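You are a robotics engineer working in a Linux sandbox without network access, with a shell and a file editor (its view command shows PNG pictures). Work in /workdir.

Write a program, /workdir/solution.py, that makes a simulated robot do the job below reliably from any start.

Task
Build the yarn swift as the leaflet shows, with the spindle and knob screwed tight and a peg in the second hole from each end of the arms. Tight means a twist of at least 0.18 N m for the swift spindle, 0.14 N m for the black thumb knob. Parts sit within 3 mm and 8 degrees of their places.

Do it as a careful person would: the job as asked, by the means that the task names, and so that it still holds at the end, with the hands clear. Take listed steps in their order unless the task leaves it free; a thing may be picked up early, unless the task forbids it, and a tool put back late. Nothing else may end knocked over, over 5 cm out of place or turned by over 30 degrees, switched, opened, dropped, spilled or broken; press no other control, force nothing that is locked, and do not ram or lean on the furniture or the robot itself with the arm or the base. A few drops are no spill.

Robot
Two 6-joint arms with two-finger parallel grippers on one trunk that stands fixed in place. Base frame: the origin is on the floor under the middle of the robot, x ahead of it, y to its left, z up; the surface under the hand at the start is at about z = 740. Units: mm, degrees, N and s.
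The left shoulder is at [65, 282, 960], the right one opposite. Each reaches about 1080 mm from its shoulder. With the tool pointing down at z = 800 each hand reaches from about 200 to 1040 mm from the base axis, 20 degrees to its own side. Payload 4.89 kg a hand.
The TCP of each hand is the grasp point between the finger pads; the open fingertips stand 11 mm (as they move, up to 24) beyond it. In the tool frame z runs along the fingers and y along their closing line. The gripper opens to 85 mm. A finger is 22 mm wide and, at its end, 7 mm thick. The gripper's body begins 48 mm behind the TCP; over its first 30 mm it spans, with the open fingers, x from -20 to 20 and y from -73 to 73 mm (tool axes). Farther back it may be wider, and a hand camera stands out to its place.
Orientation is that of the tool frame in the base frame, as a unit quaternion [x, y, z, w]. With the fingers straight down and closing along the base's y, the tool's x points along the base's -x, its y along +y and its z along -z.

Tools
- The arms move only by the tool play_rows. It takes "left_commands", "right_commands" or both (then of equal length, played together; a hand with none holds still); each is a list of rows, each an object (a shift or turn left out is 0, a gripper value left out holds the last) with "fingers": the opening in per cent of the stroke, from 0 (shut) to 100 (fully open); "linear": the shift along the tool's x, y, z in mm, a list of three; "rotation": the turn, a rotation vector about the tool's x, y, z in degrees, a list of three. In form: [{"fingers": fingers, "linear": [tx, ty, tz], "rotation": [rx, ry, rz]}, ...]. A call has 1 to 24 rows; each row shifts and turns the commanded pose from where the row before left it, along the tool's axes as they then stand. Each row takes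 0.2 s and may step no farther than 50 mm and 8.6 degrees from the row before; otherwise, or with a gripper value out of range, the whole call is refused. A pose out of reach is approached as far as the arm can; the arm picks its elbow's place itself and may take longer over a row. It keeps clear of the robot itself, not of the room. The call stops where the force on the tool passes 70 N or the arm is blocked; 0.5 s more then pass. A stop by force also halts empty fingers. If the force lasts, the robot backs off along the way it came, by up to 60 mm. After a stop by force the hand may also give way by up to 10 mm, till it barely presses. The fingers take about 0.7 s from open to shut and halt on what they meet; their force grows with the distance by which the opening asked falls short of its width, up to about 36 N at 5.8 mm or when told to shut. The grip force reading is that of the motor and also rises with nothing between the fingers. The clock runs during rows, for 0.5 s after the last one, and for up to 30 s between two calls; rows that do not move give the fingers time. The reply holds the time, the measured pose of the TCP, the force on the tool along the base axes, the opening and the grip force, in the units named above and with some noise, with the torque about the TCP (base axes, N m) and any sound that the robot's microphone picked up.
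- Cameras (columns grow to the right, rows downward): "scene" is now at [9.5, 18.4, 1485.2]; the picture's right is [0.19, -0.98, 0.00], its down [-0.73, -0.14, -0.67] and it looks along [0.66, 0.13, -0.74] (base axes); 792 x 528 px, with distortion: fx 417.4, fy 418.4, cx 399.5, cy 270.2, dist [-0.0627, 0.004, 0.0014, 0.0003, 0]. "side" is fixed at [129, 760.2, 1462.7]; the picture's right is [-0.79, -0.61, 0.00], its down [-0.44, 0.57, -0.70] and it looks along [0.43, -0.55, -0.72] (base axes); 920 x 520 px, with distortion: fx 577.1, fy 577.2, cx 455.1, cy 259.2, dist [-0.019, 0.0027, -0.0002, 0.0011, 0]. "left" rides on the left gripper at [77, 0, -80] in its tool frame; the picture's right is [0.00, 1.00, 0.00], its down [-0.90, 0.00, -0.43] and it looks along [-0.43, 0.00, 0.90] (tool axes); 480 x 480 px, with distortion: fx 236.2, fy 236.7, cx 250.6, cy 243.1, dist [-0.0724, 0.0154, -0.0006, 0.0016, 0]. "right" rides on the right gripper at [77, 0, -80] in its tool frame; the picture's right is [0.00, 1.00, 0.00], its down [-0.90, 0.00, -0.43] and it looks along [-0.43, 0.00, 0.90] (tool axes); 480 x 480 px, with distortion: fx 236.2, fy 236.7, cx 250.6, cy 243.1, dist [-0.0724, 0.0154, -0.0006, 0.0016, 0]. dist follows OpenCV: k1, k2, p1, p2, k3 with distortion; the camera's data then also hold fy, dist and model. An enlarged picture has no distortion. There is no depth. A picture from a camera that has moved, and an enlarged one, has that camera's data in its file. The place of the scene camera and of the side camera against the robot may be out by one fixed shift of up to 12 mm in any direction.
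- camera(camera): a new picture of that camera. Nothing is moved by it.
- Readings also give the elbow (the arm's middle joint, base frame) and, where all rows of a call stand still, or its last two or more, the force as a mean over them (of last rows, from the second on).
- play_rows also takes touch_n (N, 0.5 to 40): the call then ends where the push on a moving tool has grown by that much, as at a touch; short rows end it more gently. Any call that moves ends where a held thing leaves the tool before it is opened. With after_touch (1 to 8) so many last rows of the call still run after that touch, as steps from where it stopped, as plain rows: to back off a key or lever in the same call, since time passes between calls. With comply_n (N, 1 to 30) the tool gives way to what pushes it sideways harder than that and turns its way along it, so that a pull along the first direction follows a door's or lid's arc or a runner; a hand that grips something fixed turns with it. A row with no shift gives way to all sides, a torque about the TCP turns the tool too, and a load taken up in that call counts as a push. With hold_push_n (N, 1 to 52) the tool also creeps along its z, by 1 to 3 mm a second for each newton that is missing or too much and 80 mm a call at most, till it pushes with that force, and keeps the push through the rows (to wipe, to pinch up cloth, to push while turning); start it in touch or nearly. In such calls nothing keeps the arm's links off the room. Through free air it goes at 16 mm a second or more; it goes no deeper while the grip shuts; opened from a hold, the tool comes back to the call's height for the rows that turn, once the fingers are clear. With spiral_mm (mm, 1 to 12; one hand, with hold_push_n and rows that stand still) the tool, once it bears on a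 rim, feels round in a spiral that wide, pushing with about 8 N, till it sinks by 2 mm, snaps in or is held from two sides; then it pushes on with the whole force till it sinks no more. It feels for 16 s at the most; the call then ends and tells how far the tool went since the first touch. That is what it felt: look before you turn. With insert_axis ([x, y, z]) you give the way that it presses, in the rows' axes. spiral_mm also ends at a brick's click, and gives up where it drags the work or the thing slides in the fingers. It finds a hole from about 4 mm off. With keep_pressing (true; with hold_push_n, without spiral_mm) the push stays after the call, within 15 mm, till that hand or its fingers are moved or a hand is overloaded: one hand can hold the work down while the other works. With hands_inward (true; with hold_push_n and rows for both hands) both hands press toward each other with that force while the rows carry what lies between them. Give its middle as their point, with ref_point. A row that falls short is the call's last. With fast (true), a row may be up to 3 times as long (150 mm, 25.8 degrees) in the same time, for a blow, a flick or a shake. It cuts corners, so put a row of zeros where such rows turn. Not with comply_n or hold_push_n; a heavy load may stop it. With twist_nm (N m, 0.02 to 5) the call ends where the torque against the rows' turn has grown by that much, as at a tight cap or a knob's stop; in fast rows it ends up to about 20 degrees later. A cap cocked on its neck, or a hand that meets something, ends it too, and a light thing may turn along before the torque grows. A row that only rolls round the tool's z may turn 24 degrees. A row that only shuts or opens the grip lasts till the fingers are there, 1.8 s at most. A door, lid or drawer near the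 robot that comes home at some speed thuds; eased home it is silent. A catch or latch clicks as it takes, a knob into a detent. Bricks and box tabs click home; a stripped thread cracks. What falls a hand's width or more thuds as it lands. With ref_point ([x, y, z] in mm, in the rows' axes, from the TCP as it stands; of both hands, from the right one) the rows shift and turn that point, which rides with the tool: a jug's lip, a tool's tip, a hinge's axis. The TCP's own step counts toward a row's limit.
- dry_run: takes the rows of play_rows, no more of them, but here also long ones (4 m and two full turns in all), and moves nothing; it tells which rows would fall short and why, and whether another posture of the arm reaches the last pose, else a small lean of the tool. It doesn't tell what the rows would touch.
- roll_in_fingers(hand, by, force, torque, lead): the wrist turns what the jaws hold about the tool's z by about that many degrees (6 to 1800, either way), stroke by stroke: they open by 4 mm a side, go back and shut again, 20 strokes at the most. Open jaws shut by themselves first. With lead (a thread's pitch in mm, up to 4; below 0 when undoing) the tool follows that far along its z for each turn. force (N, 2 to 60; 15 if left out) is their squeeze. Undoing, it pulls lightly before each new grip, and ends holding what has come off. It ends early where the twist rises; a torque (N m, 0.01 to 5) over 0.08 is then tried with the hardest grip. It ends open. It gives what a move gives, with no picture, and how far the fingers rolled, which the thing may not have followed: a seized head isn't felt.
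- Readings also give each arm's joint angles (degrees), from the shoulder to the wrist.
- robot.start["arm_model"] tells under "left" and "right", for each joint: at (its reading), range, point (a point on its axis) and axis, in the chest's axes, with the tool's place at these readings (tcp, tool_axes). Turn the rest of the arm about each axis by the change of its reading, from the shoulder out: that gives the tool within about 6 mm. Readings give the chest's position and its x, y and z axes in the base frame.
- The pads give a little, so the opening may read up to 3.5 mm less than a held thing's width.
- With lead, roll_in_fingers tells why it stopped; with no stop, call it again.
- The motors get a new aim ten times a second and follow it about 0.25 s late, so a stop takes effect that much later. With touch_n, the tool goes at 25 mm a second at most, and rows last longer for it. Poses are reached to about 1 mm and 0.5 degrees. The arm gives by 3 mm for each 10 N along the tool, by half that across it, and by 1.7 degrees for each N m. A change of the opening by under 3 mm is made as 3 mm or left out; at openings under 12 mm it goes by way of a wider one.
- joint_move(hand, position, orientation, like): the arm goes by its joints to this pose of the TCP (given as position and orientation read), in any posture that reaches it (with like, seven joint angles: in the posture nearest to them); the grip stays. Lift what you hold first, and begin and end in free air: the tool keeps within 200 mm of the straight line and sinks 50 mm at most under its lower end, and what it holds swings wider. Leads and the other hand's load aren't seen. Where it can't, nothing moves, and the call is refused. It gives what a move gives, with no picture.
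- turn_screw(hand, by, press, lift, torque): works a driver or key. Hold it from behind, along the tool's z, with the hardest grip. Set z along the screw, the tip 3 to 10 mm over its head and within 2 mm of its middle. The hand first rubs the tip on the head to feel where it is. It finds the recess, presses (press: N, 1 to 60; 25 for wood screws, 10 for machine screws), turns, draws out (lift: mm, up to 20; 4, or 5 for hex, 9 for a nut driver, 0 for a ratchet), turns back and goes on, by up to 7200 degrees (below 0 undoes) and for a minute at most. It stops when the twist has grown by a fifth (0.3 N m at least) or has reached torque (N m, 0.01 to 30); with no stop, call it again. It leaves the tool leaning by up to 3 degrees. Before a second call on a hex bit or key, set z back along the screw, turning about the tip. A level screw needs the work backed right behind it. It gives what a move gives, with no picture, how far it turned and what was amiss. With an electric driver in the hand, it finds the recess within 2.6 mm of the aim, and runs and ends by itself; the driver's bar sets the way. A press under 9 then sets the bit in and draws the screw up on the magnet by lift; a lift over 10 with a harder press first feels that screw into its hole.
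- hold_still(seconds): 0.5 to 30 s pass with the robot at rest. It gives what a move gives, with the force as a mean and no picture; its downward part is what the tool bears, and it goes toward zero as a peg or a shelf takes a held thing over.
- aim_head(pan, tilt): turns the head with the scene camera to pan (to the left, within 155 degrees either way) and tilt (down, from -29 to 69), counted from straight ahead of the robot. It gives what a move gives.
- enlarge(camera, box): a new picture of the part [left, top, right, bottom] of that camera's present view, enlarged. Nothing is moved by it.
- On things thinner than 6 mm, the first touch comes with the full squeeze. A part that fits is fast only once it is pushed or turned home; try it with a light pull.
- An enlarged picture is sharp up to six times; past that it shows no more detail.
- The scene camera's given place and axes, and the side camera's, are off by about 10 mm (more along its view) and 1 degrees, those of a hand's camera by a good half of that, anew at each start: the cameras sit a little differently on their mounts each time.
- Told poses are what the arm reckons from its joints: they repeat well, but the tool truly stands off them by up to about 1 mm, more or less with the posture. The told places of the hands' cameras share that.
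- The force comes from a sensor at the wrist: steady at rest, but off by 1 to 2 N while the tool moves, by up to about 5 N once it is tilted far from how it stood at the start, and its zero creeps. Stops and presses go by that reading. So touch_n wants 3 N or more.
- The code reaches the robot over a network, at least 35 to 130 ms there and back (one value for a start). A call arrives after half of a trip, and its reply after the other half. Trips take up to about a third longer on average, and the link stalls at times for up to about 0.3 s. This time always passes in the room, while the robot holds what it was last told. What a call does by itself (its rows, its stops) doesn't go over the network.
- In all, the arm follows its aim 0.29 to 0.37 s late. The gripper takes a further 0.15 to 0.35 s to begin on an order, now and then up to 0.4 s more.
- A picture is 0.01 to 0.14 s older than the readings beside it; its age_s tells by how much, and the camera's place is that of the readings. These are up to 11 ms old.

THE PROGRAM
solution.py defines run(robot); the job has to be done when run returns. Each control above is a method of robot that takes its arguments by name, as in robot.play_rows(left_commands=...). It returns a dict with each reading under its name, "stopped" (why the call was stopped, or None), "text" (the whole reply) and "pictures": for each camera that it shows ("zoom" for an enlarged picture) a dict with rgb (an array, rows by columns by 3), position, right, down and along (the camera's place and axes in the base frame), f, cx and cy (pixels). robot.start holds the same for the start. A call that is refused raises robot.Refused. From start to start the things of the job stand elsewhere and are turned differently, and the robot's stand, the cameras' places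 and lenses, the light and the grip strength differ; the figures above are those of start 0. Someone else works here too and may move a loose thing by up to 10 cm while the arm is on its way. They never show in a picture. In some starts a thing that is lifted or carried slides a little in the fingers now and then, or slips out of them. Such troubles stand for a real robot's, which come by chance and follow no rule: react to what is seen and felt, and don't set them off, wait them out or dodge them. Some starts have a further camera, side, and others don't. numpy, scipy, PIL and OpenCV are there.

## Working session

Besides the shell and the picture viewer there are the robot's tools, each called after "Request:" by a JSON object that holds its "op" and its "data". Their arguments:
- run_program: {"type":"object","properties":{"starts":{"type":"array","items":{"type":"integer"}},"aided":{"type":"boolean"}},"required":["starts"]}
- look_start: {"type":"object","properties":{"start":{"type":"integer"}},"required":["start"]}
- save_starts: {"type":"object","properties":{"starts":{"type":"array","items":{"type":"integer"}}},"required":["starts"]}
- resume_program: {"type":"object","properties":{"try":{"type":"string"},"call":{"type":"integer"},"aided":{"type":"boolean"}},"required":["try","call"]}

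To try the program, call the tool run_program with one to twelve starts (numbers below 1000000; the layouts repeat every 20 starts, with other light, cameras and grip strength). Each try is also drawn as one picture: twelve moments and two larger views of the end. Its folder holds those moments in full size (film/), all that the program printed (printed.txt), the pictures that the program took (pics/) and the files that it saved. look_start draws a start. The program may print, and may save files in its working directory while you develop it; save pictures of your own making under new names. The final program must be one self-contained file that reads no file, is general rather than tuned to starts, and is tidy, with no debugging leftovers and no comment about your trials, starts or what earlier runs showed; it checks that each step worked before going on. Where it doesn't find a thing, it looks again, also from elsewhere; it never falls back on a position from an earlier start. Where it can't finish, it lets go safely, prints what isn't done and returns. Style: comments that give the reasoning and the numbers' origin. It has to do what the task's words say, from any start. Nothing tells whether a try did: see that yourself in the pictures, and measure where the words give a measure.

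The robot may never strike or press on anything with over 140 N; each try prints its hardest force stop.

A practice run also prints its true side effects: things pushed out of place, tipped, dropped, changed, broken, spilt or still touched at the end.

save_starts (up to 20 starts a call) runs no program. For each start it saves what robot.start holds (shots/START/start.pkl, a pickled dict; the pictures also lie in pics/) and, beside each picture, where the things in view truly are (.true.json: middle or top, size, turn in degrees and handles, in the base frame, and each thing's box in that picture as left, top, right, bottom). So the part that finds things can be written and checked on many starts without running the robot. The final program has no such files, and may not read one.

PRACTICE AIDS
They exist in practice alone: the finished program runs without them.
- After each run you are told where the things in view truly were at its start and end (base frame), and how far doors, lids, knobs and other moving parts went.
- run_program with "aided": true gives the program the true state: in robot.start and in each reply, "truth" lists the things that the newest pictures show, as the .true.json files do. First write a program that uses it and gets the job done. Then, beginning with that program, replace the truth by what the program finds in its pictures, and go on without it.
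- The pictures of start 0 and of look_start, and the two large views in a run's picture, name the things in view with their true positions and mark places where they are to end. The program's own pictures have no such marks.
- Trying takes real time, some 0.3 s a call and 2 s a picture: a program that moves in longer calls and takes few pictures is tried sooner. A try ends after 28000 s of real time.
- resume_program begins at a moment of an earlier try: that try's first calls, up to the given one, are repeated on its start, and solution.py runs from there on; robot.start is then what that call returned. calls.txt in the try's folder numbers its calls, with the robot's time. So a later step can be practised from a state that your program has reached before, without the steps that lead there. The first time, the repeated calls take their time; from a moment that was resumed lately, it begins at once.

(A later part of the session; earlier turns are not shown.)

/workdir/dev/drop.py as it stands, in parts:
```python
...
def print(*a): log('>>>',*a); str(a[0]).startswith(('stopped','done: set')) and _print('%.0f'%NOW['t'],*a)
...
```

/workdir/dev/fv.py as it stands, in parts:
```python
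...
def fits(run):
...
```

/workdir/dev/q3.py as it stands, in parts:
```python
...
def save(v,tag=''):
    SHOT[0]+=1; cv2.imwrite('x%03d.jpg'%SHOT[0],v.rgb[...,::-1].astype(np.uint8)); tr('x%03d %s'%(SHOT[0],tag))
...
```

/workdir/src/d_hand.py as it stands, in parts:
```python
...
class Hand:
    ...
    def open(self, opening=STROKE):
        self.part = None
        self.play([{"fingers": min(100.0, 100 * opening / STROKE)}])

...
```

```bash
cd /workdir && awk '$1>=185' runs/040_start17/log.txt | cut -c1-220 | head -50; ls runs/040_start17 runs/040_start17/film; sed -n 128,160p runs/040_start17/calls.txt | cut -c1-200
```

```text
 185.9 c123        land off [-0.1 -0.2  0.4]
 189.1 c124        lower 758.0 off [ 0.6 -0.1  0.2]  [ 0.2 -0.4 -1. ]
 192.2 c125        lower 744.0 off [ 1.   0.1 -0.1]  [ 0.1  0.1 -0.6]
 193.7 c126        lower 740.0 off [0.7 0.1 0.1]  [0.  0.4 0.5]
 199.2 c132   fit#16 is_seated cross foot q 0.71 [655.5  56.6 739.9] tilt 0.6 yaw 45.0 d [ 0.6 -0.4 -3.1] | ERR [ 0.6 -0.5 -0.1] tilt 0 dyaw -0.0
 199.2 c132 >>> done: fit the cross foot
 212.8 c138     spot spindle 801 ['0.41@730,-175', '0.19@875,168', '0.15@883,44']
 212.8 c138     spot peg 800 ['0.84@810,-175', '0.82@730,-325', '0.81@810,-325', '0.81@810,-250', '0.21@836,-163']
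 212.8 c138     spot spacer 754 ['0.81@579,-235', '0.15@758,-336']
 212.8 c138     spot nylon ring 748 ['0.74@530,-142']
 212.8 c138     spot brass washer 748 ['0.78@546,-300']
 212.8 c138     spot thumb knob 753 ['0.58@667,-380', '0.32@708,-172', '0.30@740,-166', '0.29@741,-326', '0.22@781,-327']
 212.8 c138   survey#17 right [ 700.8 -262.3 1070.2]
 218.8 c142   fit#18 measure_loose spindle q 0.58 [ 730.  -174.6  747. ] tilt 0.0 yaw 0.0 d [0.2 0.  0. ] | ERR [-0.   0.4  0. ] tilt 0
 218.8 c142   grasp right spindle [ 730.  -174.6  747. ] tilt 0.0 yaw 0.0 tool yaw -0 pitch 0 open 26 room 8.0
 223.2 c145   fit#19 pick spindle q 0.67 [ 729.7 -174.6  747. ] tilt 0.0 yaw 0.0 d [-0.2  0.   0. ] | ERR [-0.3  0.4  0. ] tilt 0
 231.4 c149   shut w 7.9 [ 730.2 -174.5  820.7]
 235.5 c151   TEXT ['heard: thud']
 235.5 c152   fit#20 aim foot's hole q 0.27 [653.   56.4 764. ] tilt 0.0 yaw 0.0 d [-2.5 -0.2  0. ] | ERR [  73.  -130.6]
 237.0 c154   fit#21 check cross foot q 0.10 [655.5  52.  740. ] tilt 0.0 yaw 41.1 d [-0.1 -4.6  0. ] | ERR [  74.5 -135.     0. ] tilt 0 dyaw -18.9
 238.9 c156   fit#22 check cross foot q 0.29 [636.3  67.2 740. ] tilt 0.0 yaw 15.9 d [-19.2  10.6   0. ] | ERR [  55.3 -119.8    0. ] tilt 0 dyaw -44.1
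 238.9 c156 >>> stopped, because the cross foot is no longer in its place
 238.9 c156 >>> not done: screw in the spindle; slide on the spacer; slide on the nylon ring; slide on the pale arm; fit the dark arm; slide on the washer; screw on the knob; set the four pegs
 244.8 c159        r {'touch_n': 5} STOP p [ 729.7 -174.9  843. ] yaw 0.1 F [ 0.1  0.1 -0.2] Tz 0.01 w 7.7
 259.4 c167 real 295.89674735069275 cpu 37.034657040999996
runs/040_start17:
calls.txt
film
film.png
fits00.pkl
log.txt
pics
printed.txt
solution.py

runs/040_start17/film:
00_0s.png
01_22s.png
02_39s.png
03_57s.png
04_75s.png
05_91s.png
06_116s.png
07_139s.png
08_163s.png
09_192s.png
10_230s.png
11_259s.png
128 196.2 s play_rows
129 197.6 s play_rows
130 197.7 s camera
131 199.2 s play_rows
132 199.4 s camera
133 202.9 s play_rows
134 204.5 s play_rows
135 208.6 s play_rows
136 209.6 s play_rows
137 212.8 s play_rows
138 212.9 s camera
139 217.3 s play_rows
140 217.4 s enlarge
141 218.8 s play_rows
142 218.9 s enlarge
143 222.1 s play_rows
144 223.2 s play_rows
145 223.3 s enlarge
146 224.6 s play_rows
147 228.1 s play_rows
148 229.8 s play_rows
149 231.4 s play_rows
150 232.9 s play_rows
151 235.5 s play_rows
152 235.6 s enlarge
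153 237.0 s play_rows
154 237.1 s camera
155 238.9 s play_rows
156 239.0 s camera
157 240.6 s play_rows
158 243.4 s play_rows
159 244.8 s play_rows
160 246.3 s play_rows
```

View /workdir/runs/040_start17/film.png

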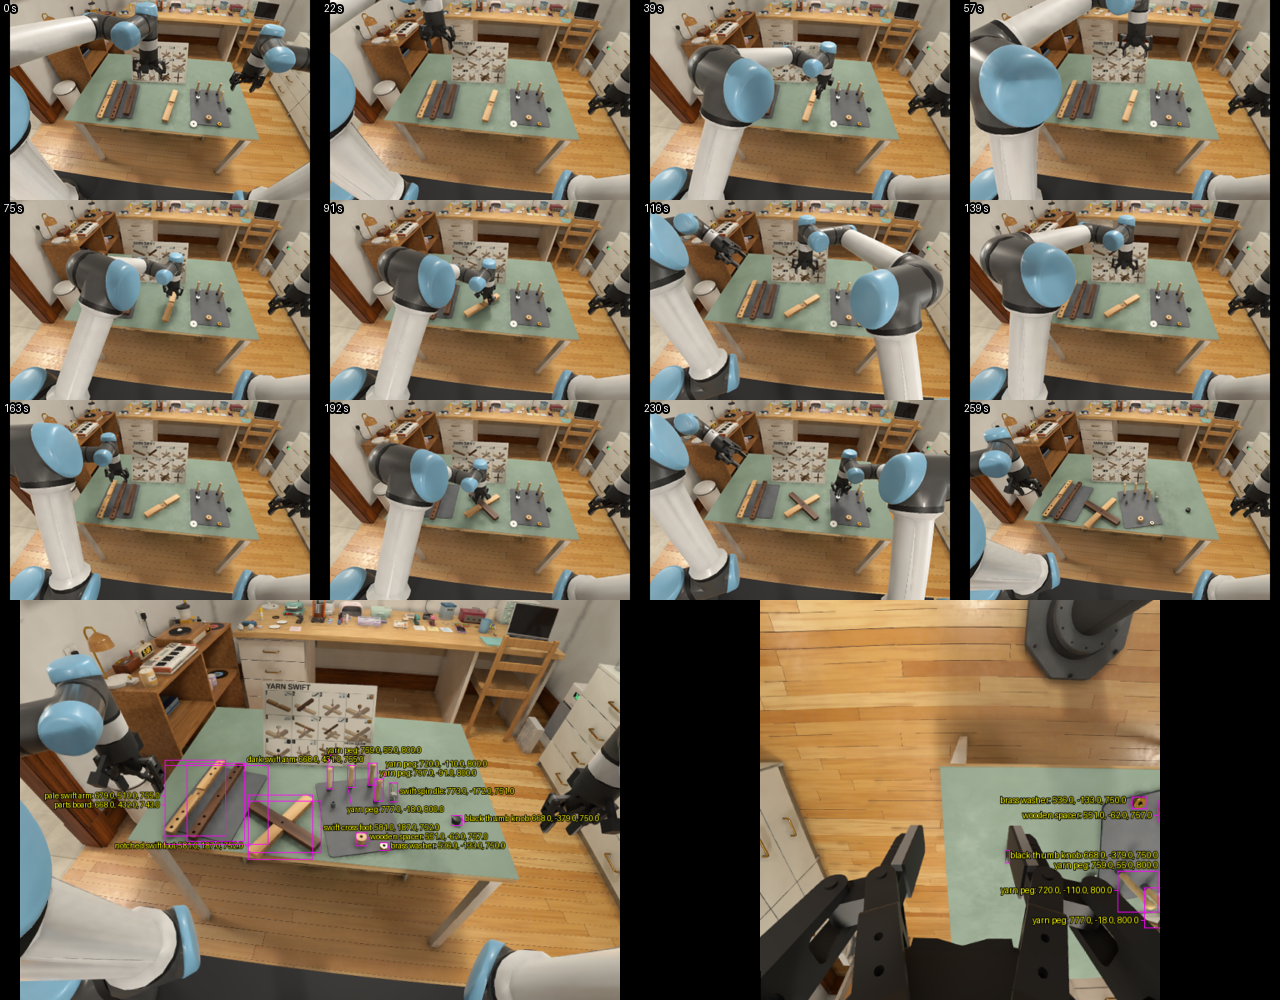

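```bash
cd /workdir && cat runs/040_start17/printed.txt | cut -c1-400 | head -30; ls runs/040_start17/pics | tail -12; cat dev/fv.py dev/ed.py
```

```text
239 stopped, because the cross foot is no longer in its place
170_zoom.json
170_zoom.png
172_zoom.json
172_zoom.png
175_zoom.json
175_zoom.png
183_zoom.json
183_zoom.png
185_right.json
185_right.png
187_right.json
187_right.png
from vt import *
import re
np.set_printoptions(precision=1,suppress=True,linewidth=160)
def fits(run):
    out={}; import glob
    for fn in sorted(glob.glob(f'/workdir/runs/{run}/fits*.pkl')):
        f=open(fn,'rb')
        while True:
            try: d=pickle.load(f)
            except Exception: break
            out[d['n']]=d
    for l in open(f'/workdir/runs/{run}/log.txt'):
        m=re.search(r'fit#(\d+).*ERR \[(.*?)\] tilt (\d+)',l)
        if m and int(m[1]) in out: out[int(m[1])]['err']=np.array([float(x) for x in m[2].split()]); out[int(m[1])]['ttilt']=int(m[3])
    return out
def views(d):
    V=[View(dict(raw,rgb=cv2.imdecode(png,1)),mount) for raw,mount,call,png in d['views']]
    for v,c in zip(V,d.get('cams',[])): v.camera=Pose(*c)
    return V
def part_of(d): return eval(d['part'])
def centre(d): return Pose(*d['pose']).points(Z*part_of(d).height/2)-d['err']
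def show(run,ns,cols=3,w=480,f='/tmp/a.png',crop=None):
    F=fits(run); grid(f,[draw(part_of(F[n]),v,Pose(*F[n]['pose']),crop) if 'pose' in F[n] else v.rgb.astype(np.uint8) for n in ns for v in views(F[n])],cols,w)
def sub(fn,a,b):
    s=open(fn).read(); assert s.count(a)==1,(fn,a,s.count(a)); open(fn,'w').write(s.replace(a,b))
def between(fn,a,b,new):
    s=open(fn).read(); i=s.index(a); j=s.index(b,i); open(fn,'w').write(s[:i]+new+s[j:])
A,P,V,H,B,J,D=['/workdir/src/'+f+'.py' for f in ('a_head','b_parts','c_vision','d_hand','e_bench','f_job','z_debug')]
```

```bash
cd /workdir && python3 -c "
from PIL import Image
n=['175_zoom','183_zoom','185_right','187_right']
im=Image.new('RGB',(1200,1200))
for i,k in enumerate(n):
    im.paste(Image.open(f'runs/040_start17/pics/{k}.png').resize((600,600)),((i%2)*600,(i//2)*600))
im.save('/tmp/a.png')
"; cd dev; python3 -c "
from fv import *
F=fits('040_start17')
for n in (19,20,21,22):
    print(n,F[n]['views'][0][0]['position'])
    for t in F[n]['truth']: print('   ',t['name'],t['centre'],t['tilt'],t['yaw'])
"
```

```text
19 [ 653.1 -175.5  975.5]
    notched swift foot [655.0, 57.0, 752.0] 0 -45.0
    swift cross foot [655.0, 57.0, 752.0] 0 45.0
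    wooden spacer [580.0, -236.0, 757.0] 0 90.0
    nylon bearing ring [531.0, -143.0, 749.0] 14 -13.0
    brass washer [547.0, -300.0, 750.0] 0 -59.0
    pale swift arm [681.0, 444.0, 755.0] 0 3.0
    dark swift arm [684.0, 364.0, 755.0] 0 3.0
    yarn peg [810.0, -175.0, 800.0] 0 -90.0
    yarn peg [810.0, -250.0, 800.0] 0 -90.0
    yarn peg [810.0, -325.0, 800.0] 0 -90.0
    yarn peg [730.0, -325.0, 800.0] 0 -90.0
    swift spindle [730.0, -175.0, 801.0] 0 -90.0
    black thumb knob [668.0, -383.0, 753.0] 13 121.0
    parts board [695.0, -250.0, 754.0] 0 -90.0
    parts board [684.0, 364.0, 743.0] 0 -87.0
    leaflet [991.0, 121.0, 873.0] 0 -87.0
20 [579.2  56.2 942.6]
    notched swift foot [580.0, 187.0, 752.0] 0 -29.0
    swift cross foot [580.0, 187.0, 752.0] 0 60.0
    wooden spacer [537.0, -47.0, 757.0] 0 105.0
    nylon bearing ring [603.0, 42.0, 50.0] 74 162.0
    brass washer [522.0, -119.0, 750.0] 0 -44.0
    pale swift arm [679.0, 510.0, 755.0] 0 -8.0
    dark swift arm [668.0, 431.0, 755.0] 0 -8.0
    yarn peg [743.0, 71.0, 800.0] 0 -73.0
    yarn peg [762.0, -1.0, 800.0] 0 -83.0
    yarn peg [782.0, -73.0, 800.0] 0 -70.0
    yarn peg [705.0, -94.0, 800.0] 0 -71.0
    swift spindle [660.0, 53.0, 810.0] 7 -107.0
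    black thumb knob [668.0, -379.0, 750.0] 0 119.0
    parts board [651.0, -31.0, 754.0] 0 -75.0
    parts board [668.0, 431.0, 743.0] 0 -98.0
    leaflet [991.0, 121.0, 873.0] 0 -87.0
21 [623.2  56.3 955.3]
    notched swift foot [581.0, 187.0, 752.0] 0 -29.0
    swift cross foot [581.0, 187.0, 752.0] 0 60.0
    wooden spacer [538.0, -47.0, 757.0] 0 106.0
    nylon bearing ring [1189.0, -65.0, 21.0] 90 -13.0
    brass washer [523.0, -118.0, 750.0] 0 -43.0
    pale swift arm [679.0, 510.0, 755.0] 0 -8.0
    dark swift arm [668.0, 431.0, 755.0] 0 -8.0
    yarn peg [744.0, 72.0, 800.0] 0 -73.0
    yarn peg [763.0, 0.0, 800.0] 0 -83.0
    yarn peg [783.0, -72.0, 800.0] 0 -70.0
    yarn peg [707.0, -93.0, 800.0] 0 -71.0
    swift spindle [690.0, 59.0, 824.0] 16 -71.0
    black thumb knob [668.0, -379.0, 750.0] 0 119.0
    parts board [653.0, -31.0, 754.0] 0 -74.0
    leaflet [991.0, 121.0, 873.0] 0 -87.0
    parts board [668.0, 432.0, 743.0] 0 -98.0
22 [ 623.7   56.2 1064. ]
    notched swift foot [581.0, 187.0, 752.0] 0 -29.0
    swift cross foot [581.0, 187.0, 752.0] 0 60.0
    wooden spacer [538.0, -47.0, 757.0] 0 106.0
    nylon bearing ring [1796.0, -204.0, 21.0] 90 -13.0
    brass washer [523.0, -118.0, 750.0] 0 -43.0
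    pale swift arm [679.0, 510.0, 755.0] 0 -8.0
    dark swift arm [668.0, 431.0, 755.0] 0 -8.0
    yarn peg [744.0, 72.0, 800.0] 0 -73.0
    yarn peg [763.0, 0.0, 800.0] 0 -83.0
    yarn peg [783.0, -72.0, 800.0] 0 -70.0
    yarn peg [707.0, -93.0, 800.0] 0 -71.0
    swift spindle [690.0, 57.0, 932.0] 16 -71.0
    black thumb knob [668.0, -379.0, 750.0] 0 119.0
    parts board [653.0, -31.0, 754.0] 0 -74.0
    parts board [668.0, 432.0, 743.0] 0 -98.0
    leaflet [991.0, 121.0, 873.0] 0 -87.0
```

View /tmp/a.png

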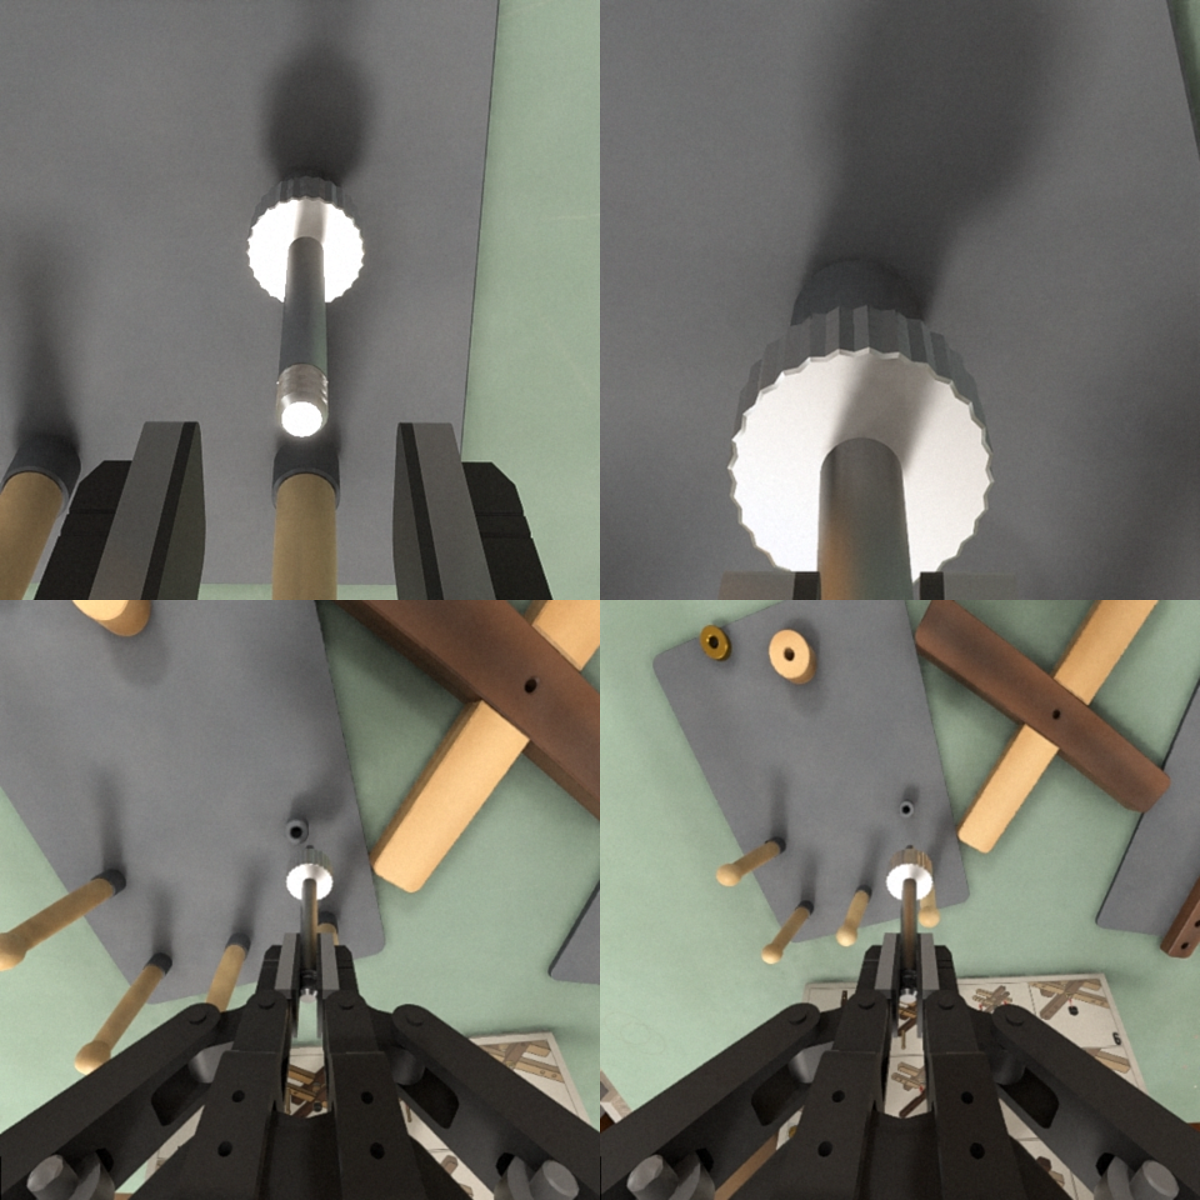

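```bash
cd /workdir && grep -H -E "left the tool|slipped|heard" runs/0*/log.txt | cut -c1-170 | grep -v "^runs/04.*heard" | head -60; echo; for f in runs/0{17,22,23,39,40}_*/log.txt; do awk -v f=$f '/watch (spindle|peg)|measure_grip/ {last=$0} /  held /{print f, $0, substr(last,index(last,"fit#"),40)}' $f; done > /tmp/held.txt; wc -l /tmp/held.txt; grep -E "spindle|peg" /tmp/held.txt | awk '{print}' | cut -c6-140 | head -90
```

```text
runs/014_start4/log.txt: 607.8 c437   STOPPED stopped in row 3 (left hand): the held thing left the tool; the commanded pose is now the measured one
runs/014_start4/log.txt: 607.8 c437 >>> the dark arm slipped out of the fingers; starting this step again
runs/014_start4/log.txt:1013.5 c716   TEXT ['heard: thud']
runs/014_start5/log.txt:1338.6 c872   TEXT ['heard: thud, thud']
runs/015_start4/log.txt:    1026.0 heard: thud
runs/016_start1/log.txt:    135.1 heard: thud
runs/016_start1/log.txt:    165.9 heard: thud
runs/016_start1/log.txt:    205.6 heard: thud
runs/016_start1/log.txt:    272.0 heard: thud
runs/016_start11/log.txt:    129.2 heard: thud
runs/016_start11/log.txt:    172.5 heard: thud
runs/016_start11/log.txt:    204.3 heard: thud
runs/016_start2/log.txt:    135.3 heard: thud
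runs/016_start2/log.txt:    168.6 heard: thud
runs/016_start2/log.txt:    200.6 heard: thud
runs/016_start2/log.txt:    273.3 heard: thud
runs/016_start3/log.txt:    139.5 heard: thud
runs/016_start3/log.txt:    170.8 heard: thud
runs/016_start3/log.txt:    202.7 heard: thud
runs/016_start3/log.txt:    269.7 heard: thud
runs/016_start7/log.txt:    139.3 heard: thud
runs/016_start7/log.txt:    172.9 heard: thud
runs/016_start7/log.txt:    204.6 heard: thud
runs/016_start7/log.txt:    284.4 heard: thud
runs/017_start11/log.txt: 608.9 c382   STOPPED stopped in row 4 (left hand): the held thing left the tool; the commanded pose is now the measured one
runs/017_start11/log.txt: 608.9 c382 >>> the pale arm slipped out of the fingers; starting this step again
runs/017_start11/log.txt:1089.3 c700   TEXT ['heard: thud']
runs/017_start11/log.txt:1172.3 c769   STOPPED stopped in row 12 (right hand): the held thing left the tool; the commanded pose is now the measured one
runs/017_start11/log.txt:1172.3 c769   TEXT ['heard: thud']
runs/017_start11/log.txt:1172.3 c769 >>> the peg slipped out of the fingers; starting this step again
runs/017_start11/log.txt:1257.3 c822   STOPPED stopped in row 5 (right hand): the held thing left the tool; the commanded pose is now the measured one
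runs/017_start11/log.txt:1257.3 c822   TEXT ['heard: thud']
runs/017_start11/log.txt:1257.3 c822 >>> the peg slipped out of the fingers; starting this step again
runs/017_start3/log.txt:1030.5 c726   TEXT ['heard: thud']
runs/017_start3/log.txt:1180.7 c836   TEXT ['heard: thud']
runs/023_start0/log.txt:1115.4 c755   TEXT ['heard: thud, thud, thud']
runs/023_start0/log.txt:1122.4 c760   TEXT ['heard: thud']
runs/023_start4/log.txt: 480.6 c317   STOPPED stopped in row 9 (right hand): the held thing left the tool; the commanded pose is now the measured one
runs/023_start4/log.txt: 480.6 c317   TEXT ['heard: thud']
runs/023_start4/log.txt: 480.6 c317 >>> the nylon ring slipped out of the fingers; starting this step again
runs/023_start4/log.txt:1262.9 c891   TEXT ['heard: thud']
runs/023_start4/log.txt:1264.3 c893   TEXT ['heard: thud']
runs/023_start8/log.txt: 171.8 c118   STOPPED stopped in row 4 (left hand): the held thing left the tool; the commanded pose is now the measured one
runs/023_start8/log.txt: 171.8 c118 >>> the cross foot slipped out of the fingers; starting this step again
runs/023_start8/log.txt:1288.5 c858   TEXT ['heard: thud']
runs/023_start8/log.txt:1290.1 c859   TEXT ['heard: thud']
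runs/023_start8/log.txt:1378.6 c924   TEXT ['heard: thud']
runs/023_start8/log.txt:1478.0 c995   TEXT ['heard: thud']
runs/023_start9/log.txt:2815.1 c2018   TEXT ['heard: thud']
runs/037_start4/log.txt:1773.9 c554   TEXT ['heard: thud']
runs/039_start12/log.txt: 605.8 c407   STOPPED stopped in row 6 (left hand): the held thing left the tool; the commanded pose is now the measured one
runs/039_start12/log.txt: 605.8 c407 >>> the dark arm slipped out of the fingers; starting this step again
runs/039_start13/log.txt: 680.0 c439   STOPPED stopped in row 4 (right hand): the held thing left the tool; the commanded pose is now the measured one
runs/039_start13/log.txt: 680.0 c439   TEXT ['heard: thud']
runs/039_start13/log.txt: 680.0 c439 >>> the brass washer slipped out of the fingers; starting this step again
runs/040_start14/log.txt:  86.1 c55   STOPPED stopped in row 1 (left hand): the held thing left the tool; the commanded pose is now the measured one
runs/040_start14/log.txt:  86.1 c55 >>> the notched foot slipped out of the fingers; starting this step again
runs/040_start14/log.txt:1402.7 c833   STOPPED stopped in row 7 (left hand): the held thing left the tool; the commanded pose is now the measured one
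runs/040_start14/log.txt:1402.7 c833 >>> the dark arm slipped out of the fingers; starting this step again

671 /tmp/held.txt
017_start11/log.txt  192.9 c135   held [ 1.4 -0.8 70.6] axis [-1.3  1.5] fit#22 measure_grip spindle q 0.40 [668.
017_start11/log.txt  192.9 c137   held [-0.3 -0.8 71.6] axis [-0.4  1.5] fit#25 watch spindle q 0.56 [670.8 137.4
017_start11/log.txt  998.9 c626   held [22.6 -0.4 69.7] axis [-25.6  -0.1] fit#87 measure_grip peg q 0.58 [772.8 21
017_start11/log.txt  998.9 c628   held [22.3 -0.4 69.4] axis [-25.2  -0.1] fit#90 watch peg q 0.75 [772.9 219.6 855
017_start11/log.txt 1040.4 c658   held [ 1.3  0.4 70. ] axis [-0.5 -0.8] fit#96 measure_grip peg q 0.56 [591.9 23
017_start11/log.txt 1040.4 c660   held [ 1.2  0.4 70.3] axis [-0.2 -0.8] fit#99 watch peg q 0.65 [592.  237.8 853
017_start11/log.txt 1077.7 c689   held [ 1.8  0.3 69.2] axis [-0.6 -0.8] fit#105 measure_grip peg q 0.61 [754.6  
017_start11/log.txt 1077.7 c691   held [ 1.3  0.3 69.9] axis [-0.6 -0.8] fit#108 watch peg q 0.68 [755.2  40.9 85
017_start11/log.txt 1115.3 c719   held [ 1.4 -0.3 68.9] axis [-0.4  0.2] fit#113 measure_grip peg q 0.56 [754.3  
017_start11/log.txt 1121.9 c726   held [ 3.6 -0.  68.9] axis [-2.7 -0.2] fit#117 measure_grip peg q 0.46 [773.5  
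017_start11/log.txt 1125.7 c731   held [ 3.9 -0.1 69.3] axis [-3.  -0.3] fit#120 measure_grip peg q 0.61 [780.2  
017_start11/log.txt 1129.6 c736   held [ 3.9 -0.3 69.3] axis [-3.  -0.2] fit#123 measure_grip peg q 0.56 [780.9  
017_start11/log.txt 1129.6 c738   held [ 3.9 -0.3 69.3] axis [-3.  -0.2] fit#126 watch peg q 0.24 [780.4  90.2 86
017_start11/log.txt 1332.1 c867   held [33.6 -0.8 74.6] axis [-34.5   0.3] fit#163 measure_grip peg q 0.58 [785.7  
017_start11/log.txt 1338.7 c874   held [34.1 -0.5 73.9] axis [-35.3   0.5] fit#167 measure_grip peg q 0.53 [775.5 1
017_start11/log.txt 1338.7 c876   held [35.6 -0.5 71.7] axis [-35.5   0.5] fit#170 watch peg q 0.54 [773.  114.1 85
017_start3/log.txt  218.1 c159   held [ 2.5  0.2 71.6] axis [-1.4 -1. ] fit#26 measure_grip spindle q 0.43 [512.
017_start3/log.txt  218.1 c161   held [ 1.   0.2 72.1] axis [ 0.3 -1. ] fit#29 watch spindle q 0.56 [514.4 181.7
017_start3/log.txt  905.8 c618   held [ 2.5 -0.3 70.6] axis [-2.2  0.2] fit#100 measure_grip peg q 0.57 [626.4 2
017_start3/log.txt  905.8 c620   held [ 2.6 -0.3 69.3] axis [-0.9  0.2] fit#103 watch peg q 0.73 [626.3 243.1 85
017_start3/log.txt  944.7 c650   held [-0.8  0.6 72.4] axis [-1.5 -0.4] fit#109 measure_grip peg q 0.52 [452.3 2
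017_start3/log.txt  944.7 c652   held [-0.4  0.6 70.2] axis [ 0.4 -0.4] fit#112 watch peg q 0.74 [451.8 288.8 85
017_start3/log.txt  982.8 c683   held [ 1.1 -0.1 69.5] axis [-0.7  0. ] fit#118 measure_grip peg q 0.50 [582.8  
017_start3/log.txt  982.8 c685   held [ 0.8 -0.1 69.4] axis [0.1 0. ] fit#121 watch peg q 0.72 [583.1  69.8 85
017_start3/log.txt 1019.5 c715   held [-0.3  0.9 72.2] axis [-1.5 -1.2] fit#127 measure_grip peg q 0.51 [407.7 1
017_start3/log.txt 1019.5 c717   held [-0.3  0.9 72.2] axis [-1.5 -1.2] fit#129 watch peg hole q 0.36 [409.1 113
017_start3/log.txt 1114.8 c777   held [34.3 -0.5 72.3] axis [-34.6  -0. ] fit#145 measure_grip peg q 0.50 [406.9 1
017_start3/log.txt 1123.1 c785   held [35.4 -0.5 71.2] axis [-35.9   0.2] fit#149 measure_grip peg q 0.46 [421.3  
017_start3/log.txt 1123.1 c787   held [34.7 -0.5 71.8] axis [-34.3   0.2] fit#152 watch peg q 0.74 [422.2  94.1 85
017_start3/log.txt 1306.8 c917   held [43.3 -0.7 81.8] axis [-34.7   0.1] fit#191 measure_grip peg q 0.66 [614.3 2
017_start3/log.txt 1316.3 c925   held [43.6 -0.6 81.8] axis [-34.8   0.1] fit#195 measure_grip peg q 0.59 [641.  2
017_start3/log.txt 1316.3 c927   held [44.  -0.6 80.7] axis [-35.    0.1] fit#198 watch peg q 0.77 [640.4 224.5 85
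017_start3/log.txt 1449.8 c1023   held [33.4 -0.  74.6] axis [-34.4  -0.2] fit#224 measure_grip peg q 0.45 [436.3 2
017_start3/log.txt 1457.5 c1031   held [33.7  0.2 72.7] axis [-33.5  -0.5] fit#228 measure_grip peg q 0.61 [476.6 2
017_start3/log.txt 1457.5 c1033   held [34.   0.2 71.3] axis [-33.3  -0.5] fit#231 watch peg q 0.67 [475.5 298.4 85
017_start3/log.txt 1566.7 c1110   held [41.9 -0.7 83.8] axis [-34.9   0.5] fit#252 measure_grip peg q 0.60 [571.3  
017_start3/log.txt 1566.7 c1112   held [43.  -0.7 80.7] axis [-34.8   0.5] fit#255 watch peg q 0.72 [568.6  58.  85
022_start11/log.txt  240.1 c169   held [ 2.1 -0.6 71.6] axis [-2.1  1.7] fit#24 measure_grip spindle q 0.41 [682.
022_start11/log.txt  240.1 c171   held [ 0.6 -0.6 71.4] axis [-1.7  1.7] fit#27 watch spindle q 0.52 [670.9 138.5
022_start11/log.txt  949.5 c605   held [22.5  0.6 69. ] axis [-25.   -0.9] fit#86 measure_grip peg q 0.62 [781.3 20
022_start11/log.txt  949.5 c607   held [21.7  0.6 68.8] axis [-24.7  -0.9] fit#89 watch peg q 0.73 [781.7 209.5 856
022_start11/log.txt 1011.9 c649   held [ 0.8  0.5 69.9] axis [-0.5 -0.5] fit#94 measure_grip peg q 0.58 [607.7 25
022_start11/log.txt 1011.9 c651   held [ 0.4  0.5 70.2] axis [-0.7 -0.5] fit#97 watch peg q 0.64 [608.1 252.6 854
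022_start11/log.txt 1071.8 c692   held [ 1.2  0.4 69.1] axis [-0.7 -0.5] fit#102 measure_grip peg q 0.63 [738.3  
022_start11/log.txt 1071.8 c694   held [ 1.2  0.4 70.1] axis [-0.8 -0.5] fit#105 watch peg q 0.68 [738.2  33.6 85
022_start11/log.txt 1130.3 c735   held [ 1.5  0.3 69.1] axis [-0.5 -0.3] fit#110 measure_grip peg q 0.55 [565.2  
022_start11/log.txt 1130.3 c737   held [ 1.6  0.3 69.1] axis [-0.8 -0.3] fit#113 watch peg q 0.51 [565.1  75.7 85
022_start3/log.txt  211.6 c155   held [ 2.2  0.5 71.8] axis [-1.7 -1. ] fit#21 measure_grip spindle q 0.40 [508.
022_start3/log.txt  211.6 c157   held [ 1.   0.5 72.5] axis [ 0.3 -1. ] fit#24 watch spindle q 0.55 [509.8 182.4
022_start3/log.txt  889.3 c583   held [ 1.5  0.3 70.9] axis [-2.2 -0.4] fit#84 measure_grip peg q 0.55 [613.8 25
022_start3/log.txt  889.3 c585   held [ 1.4  0.3 69.7] axis [-0.7 -0.4] fit#87 watch peg q 0.77 [613.8 250.9 853
022_start3/log.txt  915.7 c604   held [ 1.9 -0.1 70.8] axis [-1.9 -0.2] fit#88 measure_grip peg q 0.56 [613.5 25
022_start3/log.txt  915.7 c606   held [ 1.6 -0.1 70.3] axis [-0.7 -0.2] fit#91 watch peg q 0.77 [613.7 251.8 854
022_start3/log.txt  977.2 c649   held [ 1.8 -0.3 69.7] axis [-0.7  0.3] fit#96 measure_grip peg q 0.51 [436.1 28
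022_start3/log.txt  977.2 c651   held [ 1.4 -0.3 70.2] axis [-0.   0.3] fit#99 watch peg q 0.71 [436.5 283.  854
022_start3/log.txt 1036.4 c693   held [-0.7 -0.9 73.1] axis [-1.1  0.2] fit#104 measure_grip peg q 0.42 [581.8  
022_start3/log.txt 1036.4 c695   held [ 0.5 -0.9 69.9] axis [-0.2  0.2] fit#107 watch peg q 0.71 [580.6  72.6 85
022_start3/log.txt 1052.8 c707   held [ 0.4 -0.6 70.5] axis [ 1.4 -0.8] fit#108 measure_grip peg q 0.49 [581.2  
022_start3/log.txt 1052.8 c709   held [ 0.8 -0.6 70. ] axis [-0.2 -0.8] fit#111 watch peg q 0.70 [580.8  73.  85
022_start3/log.txt 1108.5 c750   held [ 0.4  0.1 71. ] axis [-0.8 -0. ] fit#116 measure_grip peg q 0.53 [405.7 1
022_start3/log.txt 1108.5 c752   held [ 0.2  0.1 71.7] axis [ 0.3 -0. ] fit#119 watch peg q 0.66 [405.9 104.9 85
023_start0/log.txt  219.3 c154   held [ 3.4  1.6 71.7] axis [-3.8 -2.2] fit#22 measure_grip spindle q 0.40 [645.
023_start0/log.txt  219.3 c156   held [ 0.6  1.6 73.1] axis [-1.1 -2.2] fit#25 watch spindle q 0.56 [648.7 123.6
023_start0/log.txt  885.5 c581   held [17.2  0.8 68.6] axis [-18.1   0. ] fit#85 measure_grip peg q 0.59 [748.8 20
023_start0/log.txt  885.5 c583   held [16.1  0.8 70.2] axis [-17.5   0. ] fit#88 watch peg q 0.75 [749.9 203.  854
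023_start0/log.txt  903.6 c596   held [17.3  0.7 68.6] axis [-17.9   0.1] fit#89 measure_grip peg q 0.60 [750.3 20
023_start0/log.txt  903.6 c598   held [16.6  0.7 70.5] axis [-17.6   0.1] fit#92 watch peg q 0.76 [751.2 202.9 853
023_start0/log.txt  938.8 c622   held [17.5  0.5 68.6] axis [-18.1   0.2] fit#93 measure_grip peg q 0.60 [750.1 20
023_start0/log.txt  938.8 c624   held [16.8  0.5 70.3] axis [-17.7   0.2] fit#96 watch peg q 0.76 [751.  203.7 854
023_start0/log.txt 1001.5 c668   held [ 1.   1.2 69.3] axis [-0.5 -0.8] fit#101 measure_grip peg q 0.63 [571.1 2
023_start0/log.txt 1001.5 c670   held [ 0.3  1.2 70.2] axis [ 0.1 -0.8] fit#104 watch peg q 0.59 [571.7 228.6 85
023_start0/log.txt 1020.6 c684   held [ 1.   1.4 69.3] axis [-0.2 -0.6] fit#105 measure_grip peg q 0.61 [570.8 2
023_start0/log.txt 1020.6 c686   held [ 0.5  1.4 70.6] axis [ 0.1 -0.6] fit#108 watch peg q 0.60 [571.3 228.3 85
023_start0/log.txt 1081.8 c728   held [-0.5  0.1 74. ] axis [ 1.5 -0.7] fit#113 measure_grip peg q 0.50 [727.3  
023_start0/log.txt 1081.8 c730   held [ 0.9  0.1 69.8] axis [-0.2 -0.7] fit#116 watch peg q 0.69 [725.9  25.5 85
023_start0/log.txt 1140.9 c773   held [-0.6 -0.  72.9] axis [ 0.9 -0.4] fit#122 measure_grip peg q 0.50 [727.5  
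023_start0/log.txt 1140.9 c775   held [ 0.9 -0.  69.8] axis [-0.4 -0.4] fit#125 watch peg q 0.69 [726.   25.  85
023_start0/log.txt 1248.2 c844   held [35.1  1.3 74.5] axis [-33.9  -1. ] fit#140 measure_grip peg q 0.50 [548.8  
023_start0/log.txt 1256.9 c853   held [34.9  1.7 74.2] axis [-34.1  -1. ] fit#144 measure_grip peg q 0.51 [544.   
023_start0/log.txt 1256.9 c855   held [35.5  1.7 73.4] axis [-35.  -1.] fit#147 watch peg q 0.66 [543.1  18.7 85
023_start0/log.txt 1276.0 c869   held [35.5  1.7 73.7] axis [-34.9  -1. ] fit#148 measure_grip peg q 0.51 [544.8  
023_start0/log.txt 1276.0 c871   held [35.9  1.7 73.2] axis [-35.1  -1. ] fit#151 watch peg q 0.66 [544.2  17.9 85
023_start0/log.txt 1534.5 c1055   held [35.4  0.8 72.5] axis [-34.4  -0.3] fit#227 measure_grip peg q 0.64 [725.1 1
023_start0/log.txt 1543.7 c1063   held [35.4  0.9 73.1] axis [-34.5  -0.3] fit#231 measure_grip peg q 0.62 [668.7 2
023_start0/log.txt 1543.7 c1065   held [35.4  0.9 74.4] axis [-35.1  -0.3] fit#234 watch peg q 0.64 [669.3 230.8 85
023_start0/log.txt 1574.6 c1087   held [35.5  0.8 72.6] axis [-34.9  -0.2] fit#235 measure_grip peg q 0.63 [665.9 2
023_start0/log.txt 1574.6 c1089   held [35.1  0.8 74.7] axis [-35.   -0.2] fit#238 watch peg q 0.62 [667.  230.3 85
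023_start0/log.txt 1792.2 c1240   held [34.5  0.2 73.7] axis [-33.9   0.7] fit#279 measure_grip peg q 0.57 [535.8 1
023_start0/log.txt 1800.5 c1249   held [34.4  0.4 73.4] axis [-34.3   0.8] fit#283 measure_grip peg q 0.62 [609.7 2
023_start0/log.txt 1800.5 c1251   held [35.3  0.4 72.9] axis [-35.3   0.8] fit#286 watch peg q 0.66 [608.7 235.2 89
```

```bash
cd /workdir; awk '$1>=500 && $1<=725' runs/040_start18/log.txt | grep -v "spot " | cut -c1-190 | head -120
```

```text
 512.3 c309        r {'twist_nm': 0.12}  p [603.2  99.2 820.6] yaw -119.5 F [ 0.5  0.6 -0.1] Tz 0.02 w 7.6
 523.7 c314        r {'twist_nm': 0.12}  p [603.1  99.2 820.1] yaw -119.9 F [ 1.2  0.2 -0.3] Tz 0.01 w 8.0
 535.2 c319        r {'twist_nm': 0.12}  p [603.4  99.  819.4] yaw -120.3 F [ 0.1 -0.2  2.6] Tz 0.01 w 8.0
 546.5 c324        r {'twist_nm': 0.12}  p [603.3  99.2 818.8] yaw -120.3 F [0.2 0.  2.4] Tz 0.02 w 8.0
 558.1 c329        r {'twist_nm': 0.12}  p [603.2  99.  818.5] yaw -119.9 F [ 0.7  0.1 -0.4] Tz 0.01 w 7.6
 569.3 c334        r {'twist_nm': 0.12}  p [603.2  99.3 817.3] yaw -119.8 F [ 0.2  0.4 -0.3] Tz 0.00 w 8.0
 580.5 c339        r {'twist_nm': 0.12}  p [603.5  99.2 816.6] yaw -119.9 F [ 0.6 -0.5  2.1] Tz 0.01 w 8.0
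 594.6 c344        r {'twist_nm': 0.07}  p [603.4  99.4 816.7] yaw -120.4 F [ 0.5 -1.1  2.3] Tz 0.01 w 8.0
 603.9 c349        r {'twist_nm': 0.07} STOP p [603.3  99.4 816. ] yaw 129.6 F [ 1.6 -1.  -1.3] Tz -0.03 w 8.0
 611.5 c355   fit#73 check spindle q 0.64 [603.2  99.2 742. ] tilt 0.0 yaw 0.0 d [-0.1 -0.   0. ] | ERR [0.2 0.2 0. ] tilt 0
 623.6 c360        feel [0.9 0.6 0.3]
 625.3 c361        feel [0.9 0.6 0.4]
 627.6 c362   shut w 26.0 [602.9  91.3 793.7]
 629.3 c363        r {}  p [602.9  91.3 793.7] yaw 90.1 F [-0.5 -0.8  4.6] Tz 0.06 w 26.0
 630.9 c364        r {}  p [602.9  91.3 793.7] yaw 90.1 F [-0.5 -3.2  8.3] Tz 0.07 w 26.0
 632.8 c365        r {}  p [602.3  91.9 793.1] yaw 84.5 F [-1.9 -1.4  9.2] Tz 0.18 w 26.0
 634.6 c366        r {}  p [602.   92.2 792.6] yaw 81.0 F [-1.9 -0.3  8.4] Tz 0.05 w 25.6
 636.5 c367        r {}  p [601.5  92.3 792.4] yaw 78.0 F [-1.2  0.9  7.2] Tz 0.10 w 25.6
 638.3 c368        r {}  p [600.9  93.  791.6] yaw 72.3 F [-1.4 -0.5  7.3] Tz 0.19 w 25.2
 640.1 c369        r {}  p [600.6  93.1 791.4] yaw 69.6 F [-1.6 -0.7  9.1] Tz 0.20 w 25.2
 647.1 c374   fit#74 follow_feet notched foot q 0.68 [602.6 101.8 740. ] tilt 0.0 yaw 44.9 d [-0.6  2.6  0. ] | ERR [-0.4  2.8  0. ] tilt 0 dyaw -0.1
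 647.1 c374   yaws [('notched', -135.0), ('pale', 9.0), ('spindle', -64.0), ('knob', -104.0)]
 647.1 c374 >>> the spindle is not tight yet
 648.7 c376   fit#75 check spindle q 0.63 [602.6  99.1 742. ] tilt 0.0 yaw 0.0 d [-0.5 -0.1  0. ] | ERR [-0.4  0.1  0. ] tilt 0
 650.1 c378   fit#76 check spindle q 0.63 [603.   99.3 742. ] tilt 0.0 yaw 0.0 d [0.4 0.2 0. ] | ERR [0.  0.3 0. ] tilt 0
 662.0 c383        feel [0.7 1.4 0.3]
 663.6 c384        feel [0.7 1.3 0.4]
 665.0 c385   shut w 26.0 [603.2  92.1 793.7]
 666.7 c386        r {}  p [603.2  92.1 793.7] yaw 90.1 F [-0.7  0.4  5.3] Tz 0.10 w 26.0
 668.3 c387        r {}  p [603.2  92.1 793.7] yaw 90.1 F [-1.7 -2.6  9. ] Tz 0.09 w 26.0
 670.1 c388        r {}  p [602.5  92.8 793.7] yaw 84.6 F [0.7 0.6 7.7] Tz 0.24 w 26.0
 672.0 c389        r {}  p [602.1  93.1 793.1] yaw 81.2 F [-1.6  0.5  8. ] Tz 0.20 w 26.0
 673.8 c390        r {}  p [601.7  93.3 792.6] yaw 78.4 F [1.3 1.2 8.5] Tz 0.15 w 26.0
 675.7 c391        r {}  p [601.5  93.1 792.2] yaw 75.5 F [-1.8 -0.3  8.9] Tz 0.08 w 25.6
 677.5 c392        r {}  p [601.3  93.5 791.3] yaw 72.4 F [-2.5 -0.4  8.3] Tz 0.03 w 25.6
 684.7 c397   fit#77 follow_feet notched foot q 0.69 [602.8 102.4 740. ] tilt 0.0 yaw 40.7 d [-0.2  3.1  0. ] | ERR [-0.2  2.4  0. ] tilt 0 dyaw -0.3
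 684.7 c397   yaws [('notched', -139.0), ('pale', 9.0), ('spindle', -68.0), ('knob', -104.0)]
 684.7 c397 >>> the spindle is not tight yet
 686.4 c399   fit#78 check spindle q 0.64 [603.3  99.9 742. ] tilt 0.0 yaw 0.0 d [0.3 0.6 0. ] | ERR [ 0.3 -0.1  0. ] tilt 0
 687.8 c401   fit#79 check spindle q 0.63 [603.2 100.  742. ] tilt 0.0 yaw 0.0 d [-0.1  0.1  0. ] | ERR [ 0.2 -0.   0. ] tilt 0
 700.6 c407        feel [0.9 0.6 0.2]
 702.3 c408        feel [ 1.1  0.8 -0.2]
 703.9 c409   shut w 25.6 [603.2  92.3 794. ]
 705.6 c410        r {}  p [603.2  92.3 793.9] yaw 89.8 F [0.  0.4 4.5] Tz 0.10 w 25.6
 707.2 c411        r {}  p [603.2  92.3 793.9] yaw 89.8 F [-1.1 -2.9  8.7] Tz 0.10 w 25.6
 709.0 c412        r {}  p [603.   93.2 793.6] yaw 84.3 F [-0.6  0.2  7.9] Tz 0.25 w 25.6
 710.9 c413        r {}  p [602.5  93.1 793.2] yaw 81.7 F [0.8 0.9 7.1] Tz 0.24 w 26.0
 712.8 c414        r {}  p [601.9  93.3 792.8] yaw 78.4 F [-1.2  0.3  7.7] Tz 0.15 w 26.0
 714.6 c415        r {}  p [601.7  93.7 792.2] yaw 75.3 F [0.3 0.  8.3] Tz 0.15 w 26.0
 716.4 c416        r {}  p [600.7  94.1 791.3] yaw 69.2 F [-0.8  0.   7.1] Tz 0.12 w 25.6
 723.4 c421   fit#80 follow_feet notched foot q 0.69 [603.  103.4 740. ] tilt 0.0 yaw 36.9 d [-0.2  3.5  0. ] | ERR [-0.   2.4  0. ] tilt 0 dyaw -0.1
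 723.4 c421   yaws [('notched', -143.0), ('pale', 9.0), ('spindle', -73.0), ('knob', -104.0)]
 723.4 c421 >>> the spindle is not tight yet
```

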